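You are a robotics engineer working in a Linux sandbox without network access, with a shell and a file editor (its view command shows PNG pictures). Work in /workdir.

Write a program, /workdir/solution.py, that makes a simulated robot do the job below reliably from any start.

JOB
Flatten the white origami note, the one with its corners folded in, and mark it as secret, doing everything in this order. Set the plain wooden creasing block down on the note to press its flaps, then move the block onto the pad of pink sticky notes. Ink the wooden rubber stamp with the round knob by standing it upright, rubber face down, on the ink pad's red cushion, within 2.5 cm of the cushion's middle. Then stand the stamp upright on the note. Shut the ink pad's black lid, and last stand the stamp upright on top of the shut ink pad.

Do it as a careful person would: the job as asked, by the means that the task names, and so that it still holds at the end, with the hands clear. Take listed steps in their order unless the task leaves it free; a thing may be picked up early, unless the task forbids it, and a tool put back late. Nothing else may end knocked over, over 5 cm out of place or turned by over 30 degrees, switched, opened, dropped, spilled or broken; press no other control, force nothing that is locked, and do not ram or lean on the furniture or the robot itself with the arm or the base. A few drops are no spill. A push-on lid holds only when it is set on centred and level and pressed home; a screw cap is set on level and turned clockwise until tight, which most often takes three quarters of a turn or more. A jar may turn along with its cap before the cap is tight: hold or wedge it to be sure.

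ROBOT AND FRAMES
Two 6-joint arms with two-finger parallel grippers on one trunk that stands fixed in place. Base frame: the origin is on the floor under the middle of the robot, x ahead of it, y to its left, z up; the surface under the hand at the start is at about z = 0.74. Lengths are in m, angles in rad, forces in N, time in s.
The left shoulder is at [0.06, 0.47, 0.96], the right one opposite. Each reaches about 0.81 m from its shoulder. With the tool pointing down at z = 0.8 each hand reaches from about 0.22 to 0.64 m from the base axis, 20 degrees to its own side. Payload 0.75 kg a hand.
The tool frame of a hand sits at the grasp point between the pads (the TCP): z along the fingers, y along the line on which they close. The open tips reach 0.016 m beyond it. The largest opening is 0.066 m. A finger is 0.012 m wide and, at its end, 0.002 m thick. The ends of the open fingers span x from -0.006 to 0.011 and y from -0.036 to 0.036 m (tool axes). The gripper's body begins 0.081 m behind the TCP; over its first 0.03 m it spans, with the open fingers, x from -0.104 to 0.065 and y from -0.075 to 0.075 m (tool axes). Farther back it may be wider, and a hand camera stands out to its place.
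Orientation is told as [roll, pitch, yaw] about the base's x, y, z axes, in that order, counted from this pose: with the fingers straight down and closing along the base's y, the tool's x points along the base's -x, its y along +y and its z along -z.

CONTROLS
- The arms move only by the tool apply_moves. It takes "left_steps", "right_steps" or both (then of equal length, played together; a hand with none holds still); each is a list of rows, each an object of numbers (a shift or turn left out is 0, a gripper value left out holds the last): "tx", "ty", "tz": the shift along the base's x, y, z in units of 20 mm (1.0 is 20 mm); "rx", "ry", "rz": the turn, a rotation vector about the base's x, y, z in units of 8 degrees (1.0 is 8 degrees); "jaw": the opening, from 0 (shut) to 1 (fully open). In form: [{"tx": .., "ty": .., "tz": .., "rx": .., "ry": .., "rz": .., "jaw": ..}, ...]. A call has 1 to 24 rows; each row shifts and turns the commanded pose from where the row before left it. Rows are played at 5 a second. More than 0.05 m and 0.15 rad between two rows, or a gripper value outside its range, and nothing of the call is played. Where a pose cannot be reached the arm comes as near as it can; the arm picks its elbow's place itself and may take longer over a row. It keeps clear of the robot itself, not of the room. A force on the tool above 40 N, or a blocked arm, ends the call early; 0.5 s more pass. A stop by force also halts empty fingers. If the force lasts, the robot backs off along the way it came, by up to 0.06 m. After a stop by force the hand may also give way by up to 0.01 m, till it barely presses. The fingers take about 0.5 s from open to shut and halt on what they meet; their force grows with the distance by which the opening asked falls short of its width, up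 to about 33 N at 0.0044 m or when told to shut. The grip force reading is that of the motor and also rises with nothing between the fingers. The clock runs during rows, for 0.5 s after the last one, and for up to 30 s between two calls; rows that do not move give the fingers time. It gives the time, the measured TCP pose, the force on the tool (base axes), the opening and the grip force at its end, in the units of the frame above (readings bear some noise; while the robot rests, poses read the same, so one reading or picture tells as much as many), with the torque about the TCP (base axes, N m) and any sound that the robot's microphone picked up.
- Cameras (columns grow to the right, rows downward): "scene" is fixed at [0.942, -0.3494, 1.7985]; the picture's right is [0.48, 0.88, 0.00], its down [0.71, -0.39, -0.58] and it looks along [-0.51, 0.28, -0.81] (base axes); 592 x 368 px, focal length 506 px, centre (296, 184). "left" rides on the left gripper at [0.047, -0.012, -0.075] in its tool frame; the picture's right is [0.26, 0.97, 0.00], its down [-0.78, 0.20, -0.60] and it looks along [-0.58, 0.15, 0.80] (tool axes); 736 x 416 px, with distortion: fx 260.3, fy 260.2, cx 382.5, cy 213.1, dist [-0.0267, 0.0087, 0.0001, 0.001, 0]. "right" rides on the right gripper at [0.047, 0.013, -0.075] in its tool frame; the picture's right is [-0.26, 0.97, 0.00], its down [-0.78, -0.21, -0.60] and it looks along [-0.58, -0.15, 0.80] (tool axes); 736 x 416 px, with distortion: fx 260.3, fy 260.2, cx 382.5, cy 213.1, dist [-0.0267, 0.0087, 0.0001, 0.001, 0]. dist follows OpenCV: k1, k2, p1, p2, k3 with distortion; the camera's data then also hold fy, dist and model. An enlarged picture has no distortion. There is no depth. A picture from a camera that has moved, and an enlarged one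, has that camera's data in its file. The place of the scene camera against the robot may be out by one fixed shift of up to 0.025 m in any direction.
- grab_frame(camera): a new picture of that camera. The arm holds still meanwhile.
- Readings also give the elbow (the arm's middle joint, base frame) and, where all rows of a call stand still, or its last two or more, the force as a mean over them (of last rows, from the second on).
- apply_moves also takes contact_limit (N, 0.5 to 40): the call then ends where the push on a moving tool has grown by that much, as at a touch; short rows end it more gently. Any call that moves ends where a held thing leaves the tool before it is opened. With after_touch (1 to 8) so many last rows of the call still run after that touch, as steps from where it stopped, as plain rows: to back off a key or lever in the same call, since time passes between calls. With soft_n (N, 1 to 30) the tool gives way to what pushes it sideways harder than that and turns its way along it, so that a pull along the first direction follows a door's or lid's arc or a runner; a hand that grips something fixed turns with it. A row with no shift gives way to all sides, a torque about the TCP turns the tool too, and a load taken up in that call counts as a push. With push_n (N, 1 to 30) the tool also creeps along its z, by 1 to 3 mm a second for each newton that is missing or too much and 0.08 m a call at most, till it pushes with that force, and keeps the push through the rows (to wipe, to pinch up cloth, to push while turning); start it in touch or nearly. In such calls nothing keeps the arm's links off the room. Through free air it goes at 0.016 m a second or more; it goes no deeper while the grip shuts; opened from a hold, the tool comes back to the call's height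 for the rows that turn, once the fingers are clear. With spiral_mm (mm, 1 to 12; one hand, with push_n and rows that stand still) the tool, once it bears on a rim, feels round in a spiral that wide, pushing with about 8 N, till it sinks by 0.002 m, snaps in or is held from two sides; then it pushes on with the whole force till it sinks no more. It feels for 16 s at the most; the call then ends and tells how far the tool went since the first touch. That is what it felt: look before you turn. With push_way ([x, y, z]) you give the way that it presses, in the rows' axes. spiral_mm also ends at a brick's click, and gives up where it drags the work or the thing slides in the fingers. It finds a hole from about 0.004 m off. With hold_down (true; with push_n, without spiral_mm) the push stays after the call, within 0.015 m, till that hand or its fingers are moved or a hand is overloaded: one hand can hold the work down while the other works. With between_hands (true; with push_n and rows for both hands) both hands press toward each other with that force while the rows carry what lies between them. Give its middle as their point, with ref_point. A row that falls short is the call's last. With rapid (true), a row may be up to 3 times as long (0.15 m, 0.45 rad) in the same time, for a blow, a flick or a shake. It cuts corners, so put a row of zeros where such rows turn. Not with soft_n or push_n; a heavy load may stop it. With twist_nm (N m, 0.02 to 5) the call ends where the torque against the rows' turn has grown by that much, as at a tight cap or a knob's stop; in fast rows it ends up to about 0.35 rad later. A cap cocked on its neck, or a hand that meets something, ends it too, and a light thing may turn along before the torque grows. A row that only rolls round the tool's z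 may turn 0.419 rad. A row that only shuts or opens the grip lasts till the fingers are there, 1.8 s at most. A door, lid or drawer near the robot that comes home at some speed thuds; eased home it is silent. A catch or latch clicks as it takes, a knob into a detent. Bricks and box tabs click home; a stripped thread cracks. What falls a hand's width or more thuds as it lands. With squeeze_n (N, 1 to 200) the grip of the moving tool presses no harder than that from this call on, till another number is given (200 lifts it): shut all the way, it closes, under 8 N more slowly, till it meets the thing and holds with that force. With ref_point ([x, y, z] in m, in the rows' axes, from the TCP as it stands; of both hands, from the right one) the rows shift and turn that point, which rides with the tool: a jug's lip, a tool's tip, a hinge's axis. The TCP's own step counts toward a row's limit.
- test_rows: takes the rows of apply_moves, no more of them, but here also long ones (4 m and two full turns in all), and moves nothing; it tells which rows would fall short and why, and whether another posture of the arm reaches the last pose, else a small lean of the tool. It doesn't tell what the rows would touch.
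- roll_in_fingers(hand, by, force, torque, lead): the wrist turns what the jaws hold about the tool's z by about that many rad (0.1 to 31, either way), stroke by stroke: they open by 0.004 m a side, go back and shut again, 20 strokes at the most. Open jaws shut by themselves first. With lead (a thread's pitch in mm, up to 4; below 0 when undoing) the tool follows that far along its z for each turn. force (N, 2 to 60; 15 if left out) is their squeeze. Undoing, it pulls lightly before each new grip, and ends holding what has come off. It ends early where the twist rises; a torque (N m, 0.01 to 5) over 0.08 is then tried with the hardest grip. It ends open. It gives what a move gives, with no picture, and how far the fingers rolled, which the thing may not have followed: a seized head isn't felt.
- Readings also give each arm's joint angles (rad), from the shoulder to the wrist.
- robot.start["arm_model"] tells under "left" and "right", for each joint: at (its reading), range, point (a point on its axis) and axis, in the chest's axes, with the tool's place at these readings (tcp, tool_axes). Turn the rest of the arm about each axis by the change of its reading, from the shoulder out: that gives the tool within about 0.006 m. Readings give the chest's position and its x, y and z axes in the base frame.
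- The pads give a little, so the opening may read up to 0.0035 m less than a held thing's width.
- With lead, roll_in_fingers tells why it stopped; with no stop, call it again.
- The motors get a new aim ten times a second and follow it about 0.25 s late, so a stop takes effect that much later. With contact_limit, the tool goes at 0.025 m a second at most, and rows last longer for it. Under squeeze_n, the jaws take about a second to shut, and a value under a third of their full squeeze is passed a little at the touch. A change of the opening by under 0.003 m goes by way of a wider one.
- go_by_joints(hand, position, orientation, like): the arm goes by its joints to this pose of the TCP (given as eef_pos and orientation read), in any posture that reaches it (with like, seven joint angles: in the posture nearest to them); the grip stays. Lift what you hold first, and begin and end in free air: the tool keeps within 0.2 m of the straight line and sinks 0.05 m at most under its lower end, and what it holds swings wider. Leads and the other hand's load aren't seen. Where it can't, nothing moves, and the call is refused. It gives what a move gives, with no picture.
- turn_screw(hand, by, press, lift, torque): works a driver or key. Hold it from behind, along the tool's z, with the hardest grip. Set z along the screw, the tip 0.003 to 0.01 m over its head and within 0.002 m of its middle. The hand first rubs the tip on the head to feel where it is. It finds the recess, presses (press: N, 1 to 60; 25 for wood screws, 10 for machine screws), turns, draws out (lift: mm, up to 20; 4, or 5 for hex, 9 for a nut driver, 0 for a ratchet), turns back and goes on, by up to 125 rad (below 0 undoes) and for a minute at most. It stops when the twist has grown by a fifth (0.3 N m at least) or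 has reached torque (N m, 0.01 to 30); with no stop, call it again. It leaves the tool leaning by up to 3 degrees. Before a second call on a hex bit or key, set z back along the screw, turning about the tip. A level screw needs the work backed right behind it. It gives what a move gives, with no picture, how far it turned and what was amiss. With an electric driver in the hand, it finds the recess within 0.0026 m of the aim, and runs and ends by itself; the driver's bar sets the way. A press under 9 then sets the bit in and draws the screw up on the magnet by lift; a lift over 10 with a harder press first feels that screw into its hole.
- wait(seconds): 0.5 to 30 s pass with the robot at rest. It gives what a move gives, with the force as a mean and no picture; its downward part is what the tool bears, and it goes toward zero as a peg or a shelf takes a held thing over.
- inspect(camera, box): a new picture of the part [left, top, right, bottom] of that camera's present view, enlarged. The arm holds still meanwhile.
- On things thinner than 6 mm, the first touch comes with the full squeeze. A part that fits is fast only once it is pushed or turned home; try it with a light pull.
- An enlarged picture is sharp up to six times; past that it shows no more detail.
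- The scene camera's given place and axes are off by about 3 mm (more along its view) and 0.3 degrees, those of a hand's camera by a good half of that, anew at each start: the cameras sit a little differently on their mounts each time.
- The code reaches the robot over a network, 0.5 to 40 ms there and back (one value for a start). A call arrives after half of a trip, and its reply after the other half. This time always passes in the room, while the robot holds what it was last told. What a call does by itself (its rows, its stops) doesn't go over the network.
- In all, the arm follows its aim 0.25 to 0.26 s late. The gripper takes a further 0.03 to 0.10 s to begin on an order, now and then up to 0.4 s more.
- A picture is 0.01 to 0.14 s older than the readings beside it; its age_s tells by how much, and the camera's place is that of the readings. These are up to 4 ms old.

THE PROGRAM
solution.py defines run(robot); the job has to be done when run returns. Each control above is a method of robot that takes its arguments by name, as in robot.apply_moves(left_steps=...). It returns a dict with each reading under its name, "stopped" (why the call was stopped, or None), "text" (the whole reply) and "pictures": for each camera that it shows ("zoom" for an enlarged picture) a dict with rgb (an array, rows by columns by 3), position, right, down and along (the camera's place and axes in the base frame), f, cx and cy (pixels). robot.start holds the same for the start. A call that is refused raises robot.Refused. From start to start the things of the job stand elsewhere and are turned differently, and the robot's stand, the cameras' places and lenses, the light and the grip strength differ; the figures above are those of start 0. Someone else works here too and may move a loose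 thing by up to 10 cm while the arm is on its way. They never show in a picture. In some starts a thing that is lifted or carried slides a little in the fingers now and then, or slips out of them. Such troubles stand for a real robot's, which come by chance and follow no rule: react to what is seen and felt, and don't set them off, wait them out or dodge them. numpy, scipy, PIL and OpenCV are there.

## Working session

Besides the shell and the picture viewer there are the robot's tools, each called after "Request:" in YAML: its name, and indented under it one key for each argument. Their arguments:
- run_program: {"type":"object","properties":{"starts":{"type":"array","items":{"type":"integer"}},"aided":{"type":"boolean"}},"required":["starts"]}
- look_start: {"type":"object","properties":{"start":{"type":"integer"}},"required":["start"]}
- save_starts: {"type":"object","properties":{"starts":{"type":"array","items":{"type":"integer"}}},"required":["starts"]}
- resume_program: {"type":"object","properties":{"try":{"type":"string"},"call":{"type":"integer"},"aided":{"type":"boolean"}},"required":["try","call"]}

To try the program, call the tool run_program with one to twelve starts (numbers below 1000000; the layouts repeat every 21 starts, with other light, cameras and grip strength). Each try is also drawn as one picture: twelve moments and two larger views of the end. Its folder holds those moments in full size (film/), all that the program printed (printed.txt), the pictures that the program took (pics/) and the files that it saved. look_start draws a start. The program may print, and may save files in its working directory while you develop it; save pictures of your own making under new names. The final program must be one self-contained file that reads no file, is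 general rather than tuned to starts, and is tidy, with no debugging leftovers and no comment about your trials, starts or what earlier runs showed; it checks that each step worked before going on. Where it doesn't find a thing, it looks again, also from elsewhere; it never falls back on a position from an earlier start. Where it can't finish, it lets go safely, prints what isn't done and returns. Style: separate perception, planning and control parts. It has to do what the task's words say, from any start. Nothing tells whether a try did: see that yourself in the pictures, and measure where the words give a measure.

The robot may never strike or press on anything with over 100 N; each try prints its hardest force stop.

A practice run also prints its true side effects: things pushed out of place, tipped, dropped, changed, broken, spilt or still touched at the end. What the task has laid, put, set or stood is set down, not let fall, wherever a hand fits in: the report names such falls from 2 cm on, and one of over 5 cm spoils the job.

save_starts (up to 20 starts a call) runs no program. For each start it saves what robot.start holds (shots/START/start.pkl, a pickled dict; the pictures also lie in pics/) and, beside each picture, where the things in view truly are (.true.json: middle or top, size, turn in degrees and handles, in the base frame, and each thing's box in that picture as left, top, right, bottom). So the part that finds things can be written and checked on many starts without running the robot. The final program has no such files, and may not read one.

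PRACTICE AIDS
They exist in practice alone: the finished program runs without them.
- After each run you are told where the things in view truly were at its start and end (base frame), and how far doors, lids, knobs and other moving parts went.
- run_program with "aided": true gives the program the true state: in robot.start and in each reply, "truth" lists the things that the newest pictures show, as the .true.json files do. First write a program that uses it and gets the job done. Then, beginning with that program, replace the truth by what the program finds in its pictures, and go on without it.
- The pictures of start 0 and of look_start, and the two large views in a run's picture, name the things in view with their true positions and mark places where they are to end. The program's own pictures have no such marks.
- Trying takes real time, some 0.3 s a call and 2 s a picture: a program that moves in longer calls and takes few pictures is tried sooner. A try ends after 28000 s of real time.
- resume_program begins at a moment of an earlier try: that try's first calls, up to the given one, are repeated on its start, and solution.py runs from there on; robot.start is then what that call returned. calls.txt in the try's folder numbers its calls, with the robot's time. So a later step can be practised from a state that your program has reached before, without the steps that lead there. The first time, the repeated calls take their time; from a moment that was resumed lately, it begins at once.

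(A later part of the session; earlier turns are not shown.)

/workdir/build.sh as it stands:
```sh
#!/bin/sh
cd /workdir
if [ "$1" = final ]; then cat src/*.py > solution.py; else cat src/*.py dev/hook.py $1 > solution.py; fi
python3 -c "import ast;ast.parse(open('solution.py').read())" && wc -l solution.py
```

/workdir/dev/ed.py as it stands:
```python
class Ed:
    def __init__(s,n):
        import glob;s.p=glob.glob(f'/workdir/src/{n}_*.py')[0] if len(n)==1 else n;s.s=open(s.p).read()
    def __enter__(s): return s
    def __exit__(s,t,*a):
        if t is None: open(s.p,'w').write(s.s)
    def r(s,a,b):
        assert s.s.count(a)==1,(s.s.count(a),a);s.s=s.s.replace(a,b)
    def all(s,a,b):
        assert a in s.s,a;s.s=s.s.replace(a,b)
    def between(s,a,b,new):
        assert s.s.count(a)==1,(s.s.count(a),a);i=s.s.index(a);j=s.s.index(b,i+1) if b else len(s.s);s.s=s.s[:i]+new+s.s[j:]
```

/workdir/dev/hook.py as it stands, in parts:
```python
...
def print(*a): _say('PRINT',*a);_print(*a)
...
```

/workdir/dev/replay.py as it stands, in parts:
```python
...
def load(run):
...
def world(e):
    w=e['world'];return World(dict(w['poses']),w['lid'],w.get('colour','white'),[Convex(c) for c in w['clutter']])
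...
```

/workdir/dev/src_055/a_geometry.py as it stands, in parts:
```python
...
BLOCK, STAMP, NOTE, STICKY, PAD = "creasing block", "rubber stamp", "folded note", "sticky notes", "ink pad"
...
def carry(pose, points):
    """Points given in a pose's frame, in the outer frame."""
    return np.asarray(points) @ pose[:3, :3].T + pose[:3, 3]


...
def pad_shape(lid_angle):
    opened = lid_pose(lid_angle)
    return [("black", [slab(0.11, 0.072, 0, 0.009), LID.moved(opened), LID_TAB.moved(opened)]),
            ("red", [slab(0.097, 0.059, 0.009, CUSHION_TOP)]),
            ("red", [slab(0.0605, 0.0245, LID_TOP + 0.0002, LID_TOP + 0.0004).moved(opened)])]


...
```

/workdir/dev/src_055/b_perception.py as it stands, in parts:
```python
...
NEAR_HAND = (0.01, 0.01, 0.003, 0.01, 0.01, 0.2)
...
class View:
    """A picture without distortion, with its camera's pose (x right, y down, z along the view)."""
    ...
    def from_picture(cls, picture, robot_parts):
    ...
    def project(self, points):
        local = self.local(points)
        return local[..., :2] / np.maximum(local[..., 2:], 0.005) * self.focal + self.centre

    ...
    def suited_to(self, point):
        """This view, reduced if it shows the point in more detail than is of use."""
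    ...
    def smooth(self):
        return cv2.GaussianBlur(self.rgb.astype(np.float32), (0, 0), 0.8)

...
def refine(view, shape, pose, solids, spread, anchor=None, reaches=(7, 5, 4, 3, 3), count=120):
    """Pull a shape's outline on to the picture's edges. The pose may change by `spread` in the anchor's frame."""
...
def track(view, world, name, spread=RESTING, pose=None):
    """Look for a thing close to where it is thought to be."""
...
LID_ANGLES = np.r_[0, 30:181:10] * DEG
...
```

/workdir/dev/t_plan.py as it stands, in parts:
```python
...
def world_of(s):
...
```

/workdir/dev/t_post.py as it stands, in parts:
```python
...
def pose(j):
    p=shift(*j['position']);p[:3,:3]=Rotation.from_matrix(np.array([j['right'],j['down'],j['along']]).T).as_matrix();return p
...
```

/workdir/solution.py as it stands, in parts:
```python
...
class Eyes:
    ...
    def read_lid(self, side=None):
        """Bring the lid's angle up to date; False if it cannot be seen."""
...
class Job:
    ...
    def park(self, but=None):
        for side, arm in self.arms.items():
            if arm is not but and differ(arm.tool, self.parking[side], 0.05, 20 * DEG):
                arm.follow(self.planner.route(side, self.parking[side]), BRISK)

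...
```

View /workdir/dev/v/m157.png

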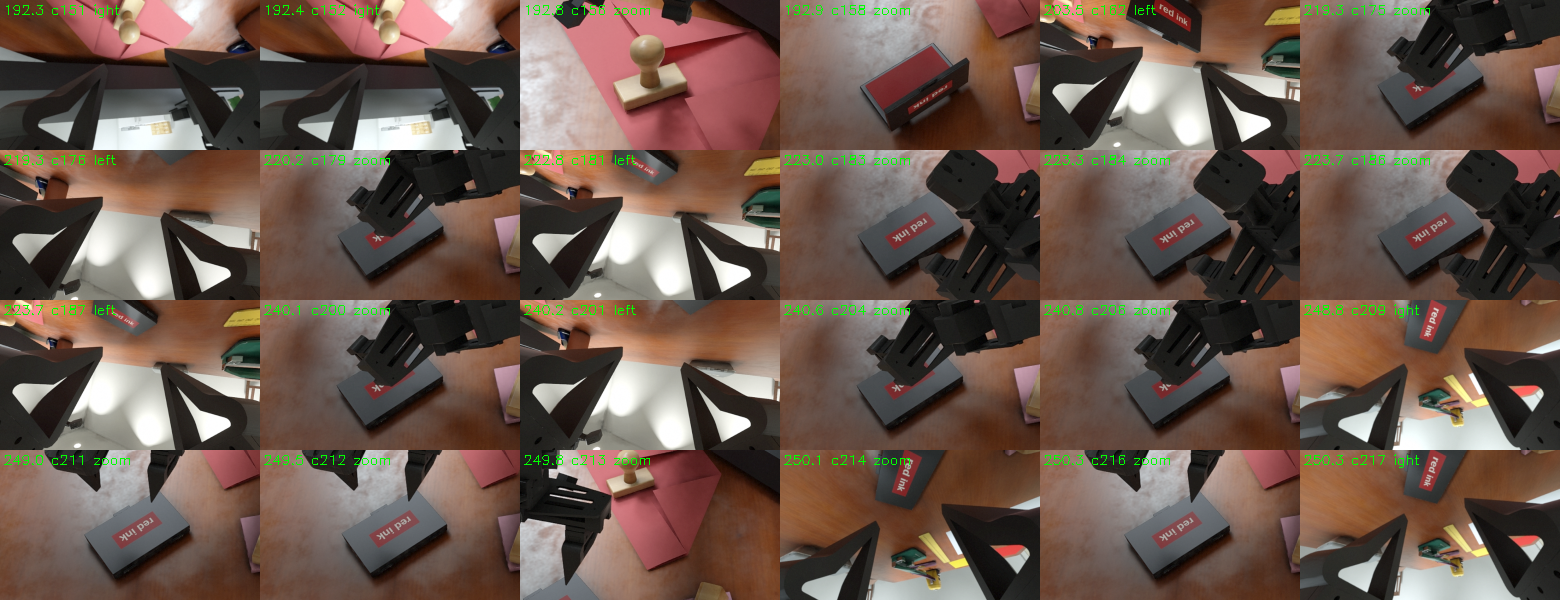

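View /workdir/dev/v/m161.png

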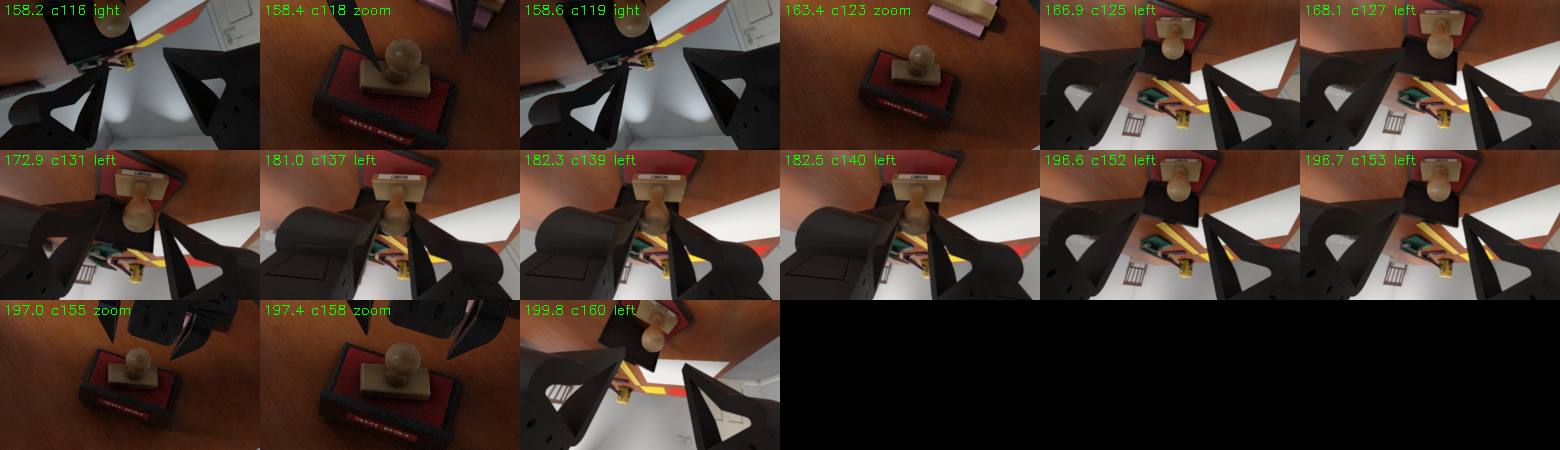

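View /workdir/dev/v/m167.png

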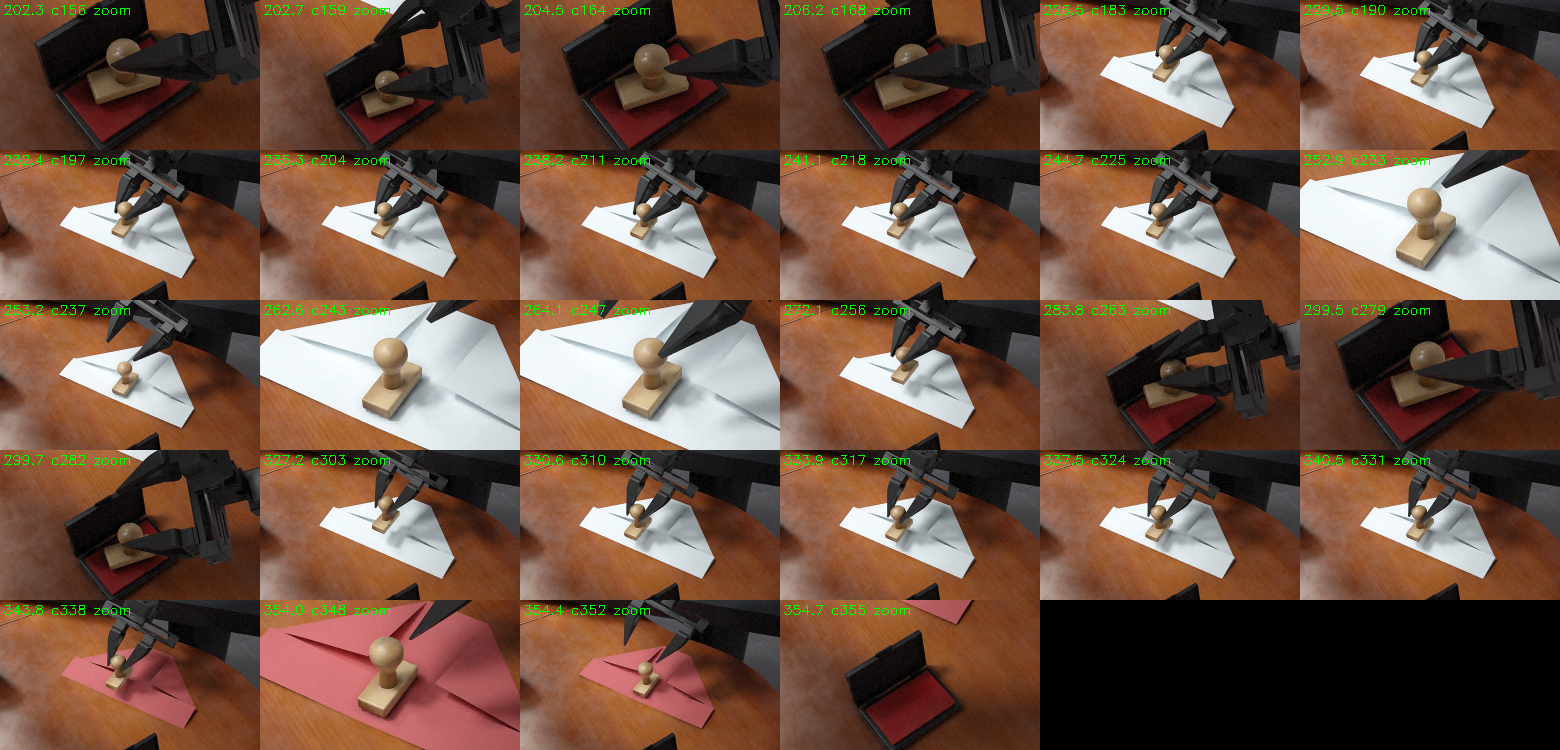

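```bash
cd /workdir/dev; cat verify2.py; grep -n "def pad_shape" -A14 ../src/a_geometry.py; grep -n "class Sighting" -A22 ../src/b_perception.py; grep -n "def colours" -A32 ../src/b_perception.py; grep -n "^SURE\|^RESTING\|^NEAR_HAND\|CONVINCING" ../src/b_perception.py | head -5
```

```text
from common import *
tiles=[]
for r in sorted(glob.glob(f'/workdir/runs/{sys.argv[1]}*')):
    pics=[p for p in sorted(glob.glob(r+'/pics/*.png')) if '/000_' not in p];k=0;ks=[];s=int(r.split('start')[1])
    for l in open(r+'/calls.txt'):
        w=l.split()
        if w[-1] in('grab_frame','inspect'): k+=1
        if w[-1]=='wait': ks.append(k)
    from t_plan import world_of
    _,w=world_of(s%21);del w.poses[BLOCK],w.poses[STAMP];o=f'{s}';col=[]
    for k,t in((ks[-3],PAD),(ks[-2],NOTE)):
        p=next(p for p in pics[k:] if 'scene' in p);d=json.load(open(p[:-3]+'json'));d['rgb']=cv2.imread(p)[...,::-1]
        v=View.from_picture(d,[]);w.poses.pop(STAMP,None);w.note_colour='inked'
        a=track(v,w,t)
        if a.score>.5: w.poses[t]=a.pose
        b=search_at(v,w,STAMP,w.poses[t]);o+=f' {t} {gap(a.pose,b.pose)*1e3:.0f}mm ({a.score:.2f},{b.score:.2f})'
        c=v.project(w.poses[t][:3,3]+[0,0,.02]);col.append(cv2.resize(cv2.getRectSubPix(bgr(v),(80,80),tuple(map(float,c))),(160,160),interpolation=cv2.INTER_CUBIC))
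    cv2.putText(col[0],str(s),(3,14),0,.45,(0,255,0),1);tiles.append(np.vstack(col));print(o)
cv2.imwrite('v/ver.png',np.hstack(tiles))
188:def pad_shape(lid_angle):
189-    opened = lid_pose(lid_angle)
190-    return [("black", [slab(0.11, 0.072, 0, 0.009), LID.moved(opened), LID_TAB.moved(opened)]),
191-            ("red", [slab(0.097, 0.059, 0.009, CUSHION_TOP)]),
192-            ("red", [slab(0.0605, 0.0245, LID_TOP + 0.0002, LID_TOP + 0.0004).moved(opened)])]
193-
194-
195-def solids_of(shape, pose):
196-    return [solid.moved(pose) for _, solids in shape for solid in solids]
197-
198-
199-def grounded(name, attitude):
200-    """A thing's pose in an attitude, centred over the origin and touching its level."""
201-    corners = np.vstack([solid.corners for solid in solids_of(SHAPES[name], attitude)])
202-    x, y, _ = (corners.min(0) + corners.max(0)) / 2
135:class Sighting:
136-    pose: np.ndarray
137-    support: float  # share of the outline in view that lies on edges
138-    fill: float  # how well the colour inside the outline fits
139-    shown: float  # share of the outline that is in view
140-
141-    @property
142-    def score(self):
143-        return self.support * ramp(self.fill, 0.1, 0.3) * ramp(self.shown, 0.12, 0.32) + 0.1 * self.fill * self.shown
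144-
145-    @property
146-    def sure(self):
147-        return self.score > SURE
148-
149-
150-@dataclass
151-class Matches:
152-    """Outline points (in the shape's frame) with the edges found for them."""
153-    points: np.ndarray
154-    normals: np.ndarray
155-    targets: np.ndarray
156-    weights: np.ndarray
157-    fill: float
91:    def colours(self):
92-        """For each colour, how well each pixel fits it (0 to 255). Hue is used as glare leaves it unchanged."""
93-        red, green, blue = cv2.split(self.smooth)
94-        hue = (green - blue) / (np.maximum(red - np.minimum(green, blue), 0) + 4)
95-        depth = (red - np.minimum(green, blue)) / (red + 8)
96-        on_desk = (depth > 0.4) & (red > 40) & (hue > 0.15) & (hue < 0.4)
97-        desk_hue = float(np.clip(np.median(hue[on_desk]), 0.22, 0.35)) if on_desk.mean() > 0.05 else 0.29
98-        lit, yellow = ramp(red, 10, 25), np.maximum(ramp(hue, 0.7, 0.82), ramp(hue + depth / 2, 0.9, 1))
99-        fits = {
100-            "wood": ramp(hue, desk_hue + 0.02, desk_hue + 0.17) * (1 - yellow) * ramp(depth, 0.05, 0.2) * lit,
101-            "pink": ramp(hue, 0.2, 0) * ramp(depth, 0.07, 0.15) * ramp(depth, 0.58, 0.45) * ramp(red, 30, 60),
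102-            "red": ramp(hue, 0.18, 0.07) * ramp(depth, 0.3, 0.5) * lit,
103-            "inked": ramp(hue, 0.16, 0.06) * ramp(depth, 0.12, 0.25) * lit,
104-            "white": ramp(depth, 0.25, 0.03) * ramp(green, 70, 140),
105-            "black": ramp(red - blue, 24, 7) * ramp(green, 110, 50) * ramp(depth, 0.5, 0.3),
106-            "desk": ramp(abs(hue - desk_hue), 0.16, 0.1) * ramp(depth, 0.1, 0.2) * lit,
107-            "blue": ramp((blue - red) / (blue + 20), 0.15, 0.35),
108-            "yellow": yellow * ramp(depth, 0.4, 0.6) * lit,
109-        }
110-        return {colour: np.uint8(255 * fit + 0.5) for colour, fit in fits.items()}
111-
112-    @cached_property
113-    def edges(self):
114-        """Strength (0 to 255) of the colour edge across each of several directions."""
115-        shade = np.log(self.smooth + 12)
116-        dx, dy = cv2.Sobel(shade, -1, 1, 0, scale=0.125), cv2.Sobel(shade, -1, 0, 1, scale=0.125)
117-        angles = np.arange(EDGE_DIRECTIONS, dtype=np.float32) * np.float32(np.pi / EDGE_DIRECTIONS)
118-        across = np.array([norm(np.cos(a) * dx + np.sin(a) * dy, axis=2) for a in angles])
119-        strength = np.maximum(across - np.roll(across, EDGE_DIRECTIONS // 2, 0) - 0.01, 0)
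120-        return np.uint8(255 * strength / (strength + 0.06) + 0.5)
121-
122-    def colour_at(self, colour, pixels):
123-        pixels = np.ascontiguousarray(pixels, np.float32)
7:SURE, CONVINCING = 0.75, 0.92  # scores of a sighting
10:RESTING = (0.02, 0.02, 1e-4, 1e-4, 1e-4, 0.3)  # spread allowed to a pose: three shifts, three turns
11:NEAR_HAND = (0.01, 0.01, 0.003, 0.01, 0.01, 0.2)
290:    if unmoved.score > CONVINCING:
357:    if 0.4 < found.score < CONVINCING:
```

```bash
cd /workdir/dev; export OPENBLAS_NUM_THREADS=1; sed -n 160,215p ../src/b_perception.py; cat > lidchk.py <<'E'
from common import *
from t_plan import world_of
r='/workdir/runs/056_start157'
pics=[p for p in sorted(glob.glob(r+'/pics/*.png')) if '/000_' not in p];k=0;P={}
for l in open(r+'/calls.txt'):
    w=l.split()
    if w[-1] in('grab_frame','inspect'): P[int(w[0])]=pics[k];k+=1
_,w=world_of(157%21)
def V(c):
    p=P[c];d=json.load(open(p[:-3]+'json'));d['rgb']=cv2.imread(p)[...,::-1];return View.from_picture(d,[])
a=track(V(158),w,PAD);print(a.score);pose=a.pose
for c in (158,175,179,183,200,211,216):
    v=V(c).suited_to(pose[:3,3])
    print(c,' | '.join(f'{np.degrees(an):.0f}: {s.score:.2f} s{s.support:.2f} f{s.fill:.2f}' for an in LID_ANGLES[[0,1,2,3,8,16]] for s in [refine(v,pad_shape(an),pose,[],NEAR_HAND,reaches=(14,10,7,5,3))]))
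    px=v.project(carry(pose,[-0.04,0,0.016])).astype(int);print('   lid colour',v.smooth[px[1],px[0]].round(), v.smooth[tuple(v.project(carry(pose,[0.045,0,0.016])).astype(int)[::-1])].round())
E
python3 lidchk.py; grep -h "track.*k pad" ../runs/0[45]*/trace.txt | grep sceneZ | grep -o "f0\.[0-9]" | sort | uniq -c
```

```text
    def misses(self, view, pose):
        return ((self.targets - view.project(carry(pose, self.points))) * self.normals).sum(1)

    def support(self, view, pose):
        if len(self.points) < 8:
            return 0.0
        return float(np.mean(ramp(abs(self.misses(view, pose)), 2.2, 1.2) * self.weights))


def outline(view, shape, pose, count=90):
    """For each layer of a shape: its colour, points of its outline, and their outward normals in the picture."""
    eye = carry(inv(pose), view.eye)
    rims = []
    for _, solids in shape:
        rims.append([])
        for solid in solids:
            pixels = view.project(carry(pose, solid.corners))
            order = cv2.convexHull(pixels.astype(np.float32), returnPoints=False)[:, 0]
            order = np.append(order, order[0])
            sides = np.diff(pixels[order], axis=0)
            lengths = norm(sides, axis=1) + 1e-9
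            normals = sides[:, ::-1] * [1, -1] / lengths[:, None]
            corners = solid.corners[order]
            walk = np.append(0, np.cumsum(np.minimum(norm(np.diff(corners, axis=0), axis=1),
                                                     lengths / view.scale(carry(pose, solid.middle)))))
            rims[-1].append((corners, walk, normals, (normals * pixels[order[:-1]]).sum(1)))
    spacing = sum(rim[1][-1] for layer in rims for rim in layer) / count
    layers = []
    for (colour, solids), layer in zip(shape, rims):
        found = []
        for corners, walk, normals, _ in layer:
            marks = np.arange(spacing / 2, walk[-1], spacing)
            points = np.column_stack([np.interp(marks, walk, column) for column in corners.T])
            outward = normals[np.searchsorted(walk, marks) - 1]
            beside = view.project(carry(pose, points)) + 1.5 * outward
            free = np.all([(beside @ other.T - offsets).max(1) > 0 for _, _, other, offsets in layer], axis=0)
            found.append(np.hstack([points, outward])[free])
        found = np.vstack(found)
        for other in (solid for _, others in shape if others is not solids for solid in others):
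            found = found[~other.hides(eye, found[:, :3])]
        if len(found):
            layers.append((colour, found[:, :3], found[:, 3:]))
    return layers


def match_edges(view, shape, pose, solids, reach, count=120):
    """Seek, within so many pixels across the outline, the edge at which the shape's colour ends."""
    offsets = np.arange(-reach - 3, reach + 3.1, 0.5)
    rows, fills, total = [np.zeros((0, 8))], [np.zeros(1)], 1
    for colour, points, normals in outline(view, shape, pose, count):
        total += len(points)
        shown = view.shows(carry(pose, points), solids)
        if not shown.any():
            continue
        points, normals = points[shown], normals[shown]
        lines = view.project(carry(pose, points))[:, None] + normals[:, None] * offsets[:, None]
0.8558240490004793
158 0: 0.62 s0.56 f0.66 | 30: 0.56 s0.51 f0.50 | 40: 0.48 s0.42 f0.52 | 50: 0.41 s0.36 f0.52 | 100: 0.88 s0.82 f0.70 | 180: 0.74 s0.70 f0.47
   lid colour [94. 28. 30.] [85. 22. 24.]
175 0: 0.67 s0.59 f0.82 | 30: 0.67 s0.60 f0.78 | 40: 0.62 s0.55 f0.74 | 50: 0.61 s0.54 f0.71 | 100: 0.53 s0.48 f0.45 | 180: 0.44 s0.41 f0.32
   lid colour [16. 16. 15.] [46. 49. 51.]
179 0: 0.69 s0.60 f0.82 | 30: 0.67 s0.60 f0.78 | 40: 0.61 s0.54 f0.74 | 50: 0.61 s0.55 f0.71 | 100: 0.52 s0.47 f0.45 | 180: 0.39 s0.37 f0.32
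   lid colour [17. 17. 16.] [46. 49. 52.]
183 0: 0.84 s0.76 f0.84 | 30: 0.53 s0.46 f0.67 | 40: 0.64 s0.58 f0.67 | 50: 0.58 s0.51 f0.71 | 100: 0.58 s0.54 f0.44 | 180: 0.33 s0.29 f0.43
   lid colour [72. 77. 82.] [44. 48. 50.]
200 0: 0.68 s0.59 f0.83 | 30: 0.62 s0.54 f0.77 | 40: 0.56 s0.49 f0.71 | 50: 0.60 s0.53 f0.70 | 100: 0.54 s0.49 f0.45 | 180: 0.43 s0.40 f0.32
   lid colour [17. 17. 16.] [45. 49. 51.]
211 0: 0.82 s0.75 f0.70 | 30: 0.51 s0.46 f0.51 | 40: 0.61 s0.55 f0.53 | 50: 0.57 s0.51 f0.56 | 100: 0.57 s0.53 f0.33 | 180: 0.17 s0.27 f0.21
   lid colour [80. 85. 91.] [62. 66. 70.]
216 0: 0.81 s0.74 f0.71 | 30: 0.50 s0.45 f0.51 | 40: 0.62 s0.57 f0.53 | 50: 0.57 s0.51 f0.56 | 100: 0.55 s0.52 f0.33 | 180: 0.18 s0.30 f0.21
   lid colour [80. 85. 91.] [63. 67. 71.]
      6 f0.5
     11 f0.6
     16 f0.7
     19 f0.8
     23 f0.9
```

```bash
cd /workdir; cat > /tmp/e3.py <<'E'
import sys
sys.path.insert(0,'dev')
from ed import Ed
with Ed('e') as e:
    e.r('''        if not self.eyes.read_lid(side):
            self.park()
''','''        if not self.eyes.read_lid(side) or self.world.lid_angle > 0:  # half hidden, a shut lid may pass for ajar
            self.park()
''')
E
python3 /tmp/e3.py; ./build.sh final; awk 'length>120' solution.py; diff solution.py dev/final_055.py; cp solution.py dev/final_057.py; rm -rf dev/src_057; cp -r src dev/src_057
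```

```text
1977 solution.py
1735c1735
<         if not self.eyes.read_lid(side) or self.world.lid_angle > 0:  # half hidden, a shut lid may pass for ajar
---
>         if not self.eyes.read_lid(side):
```

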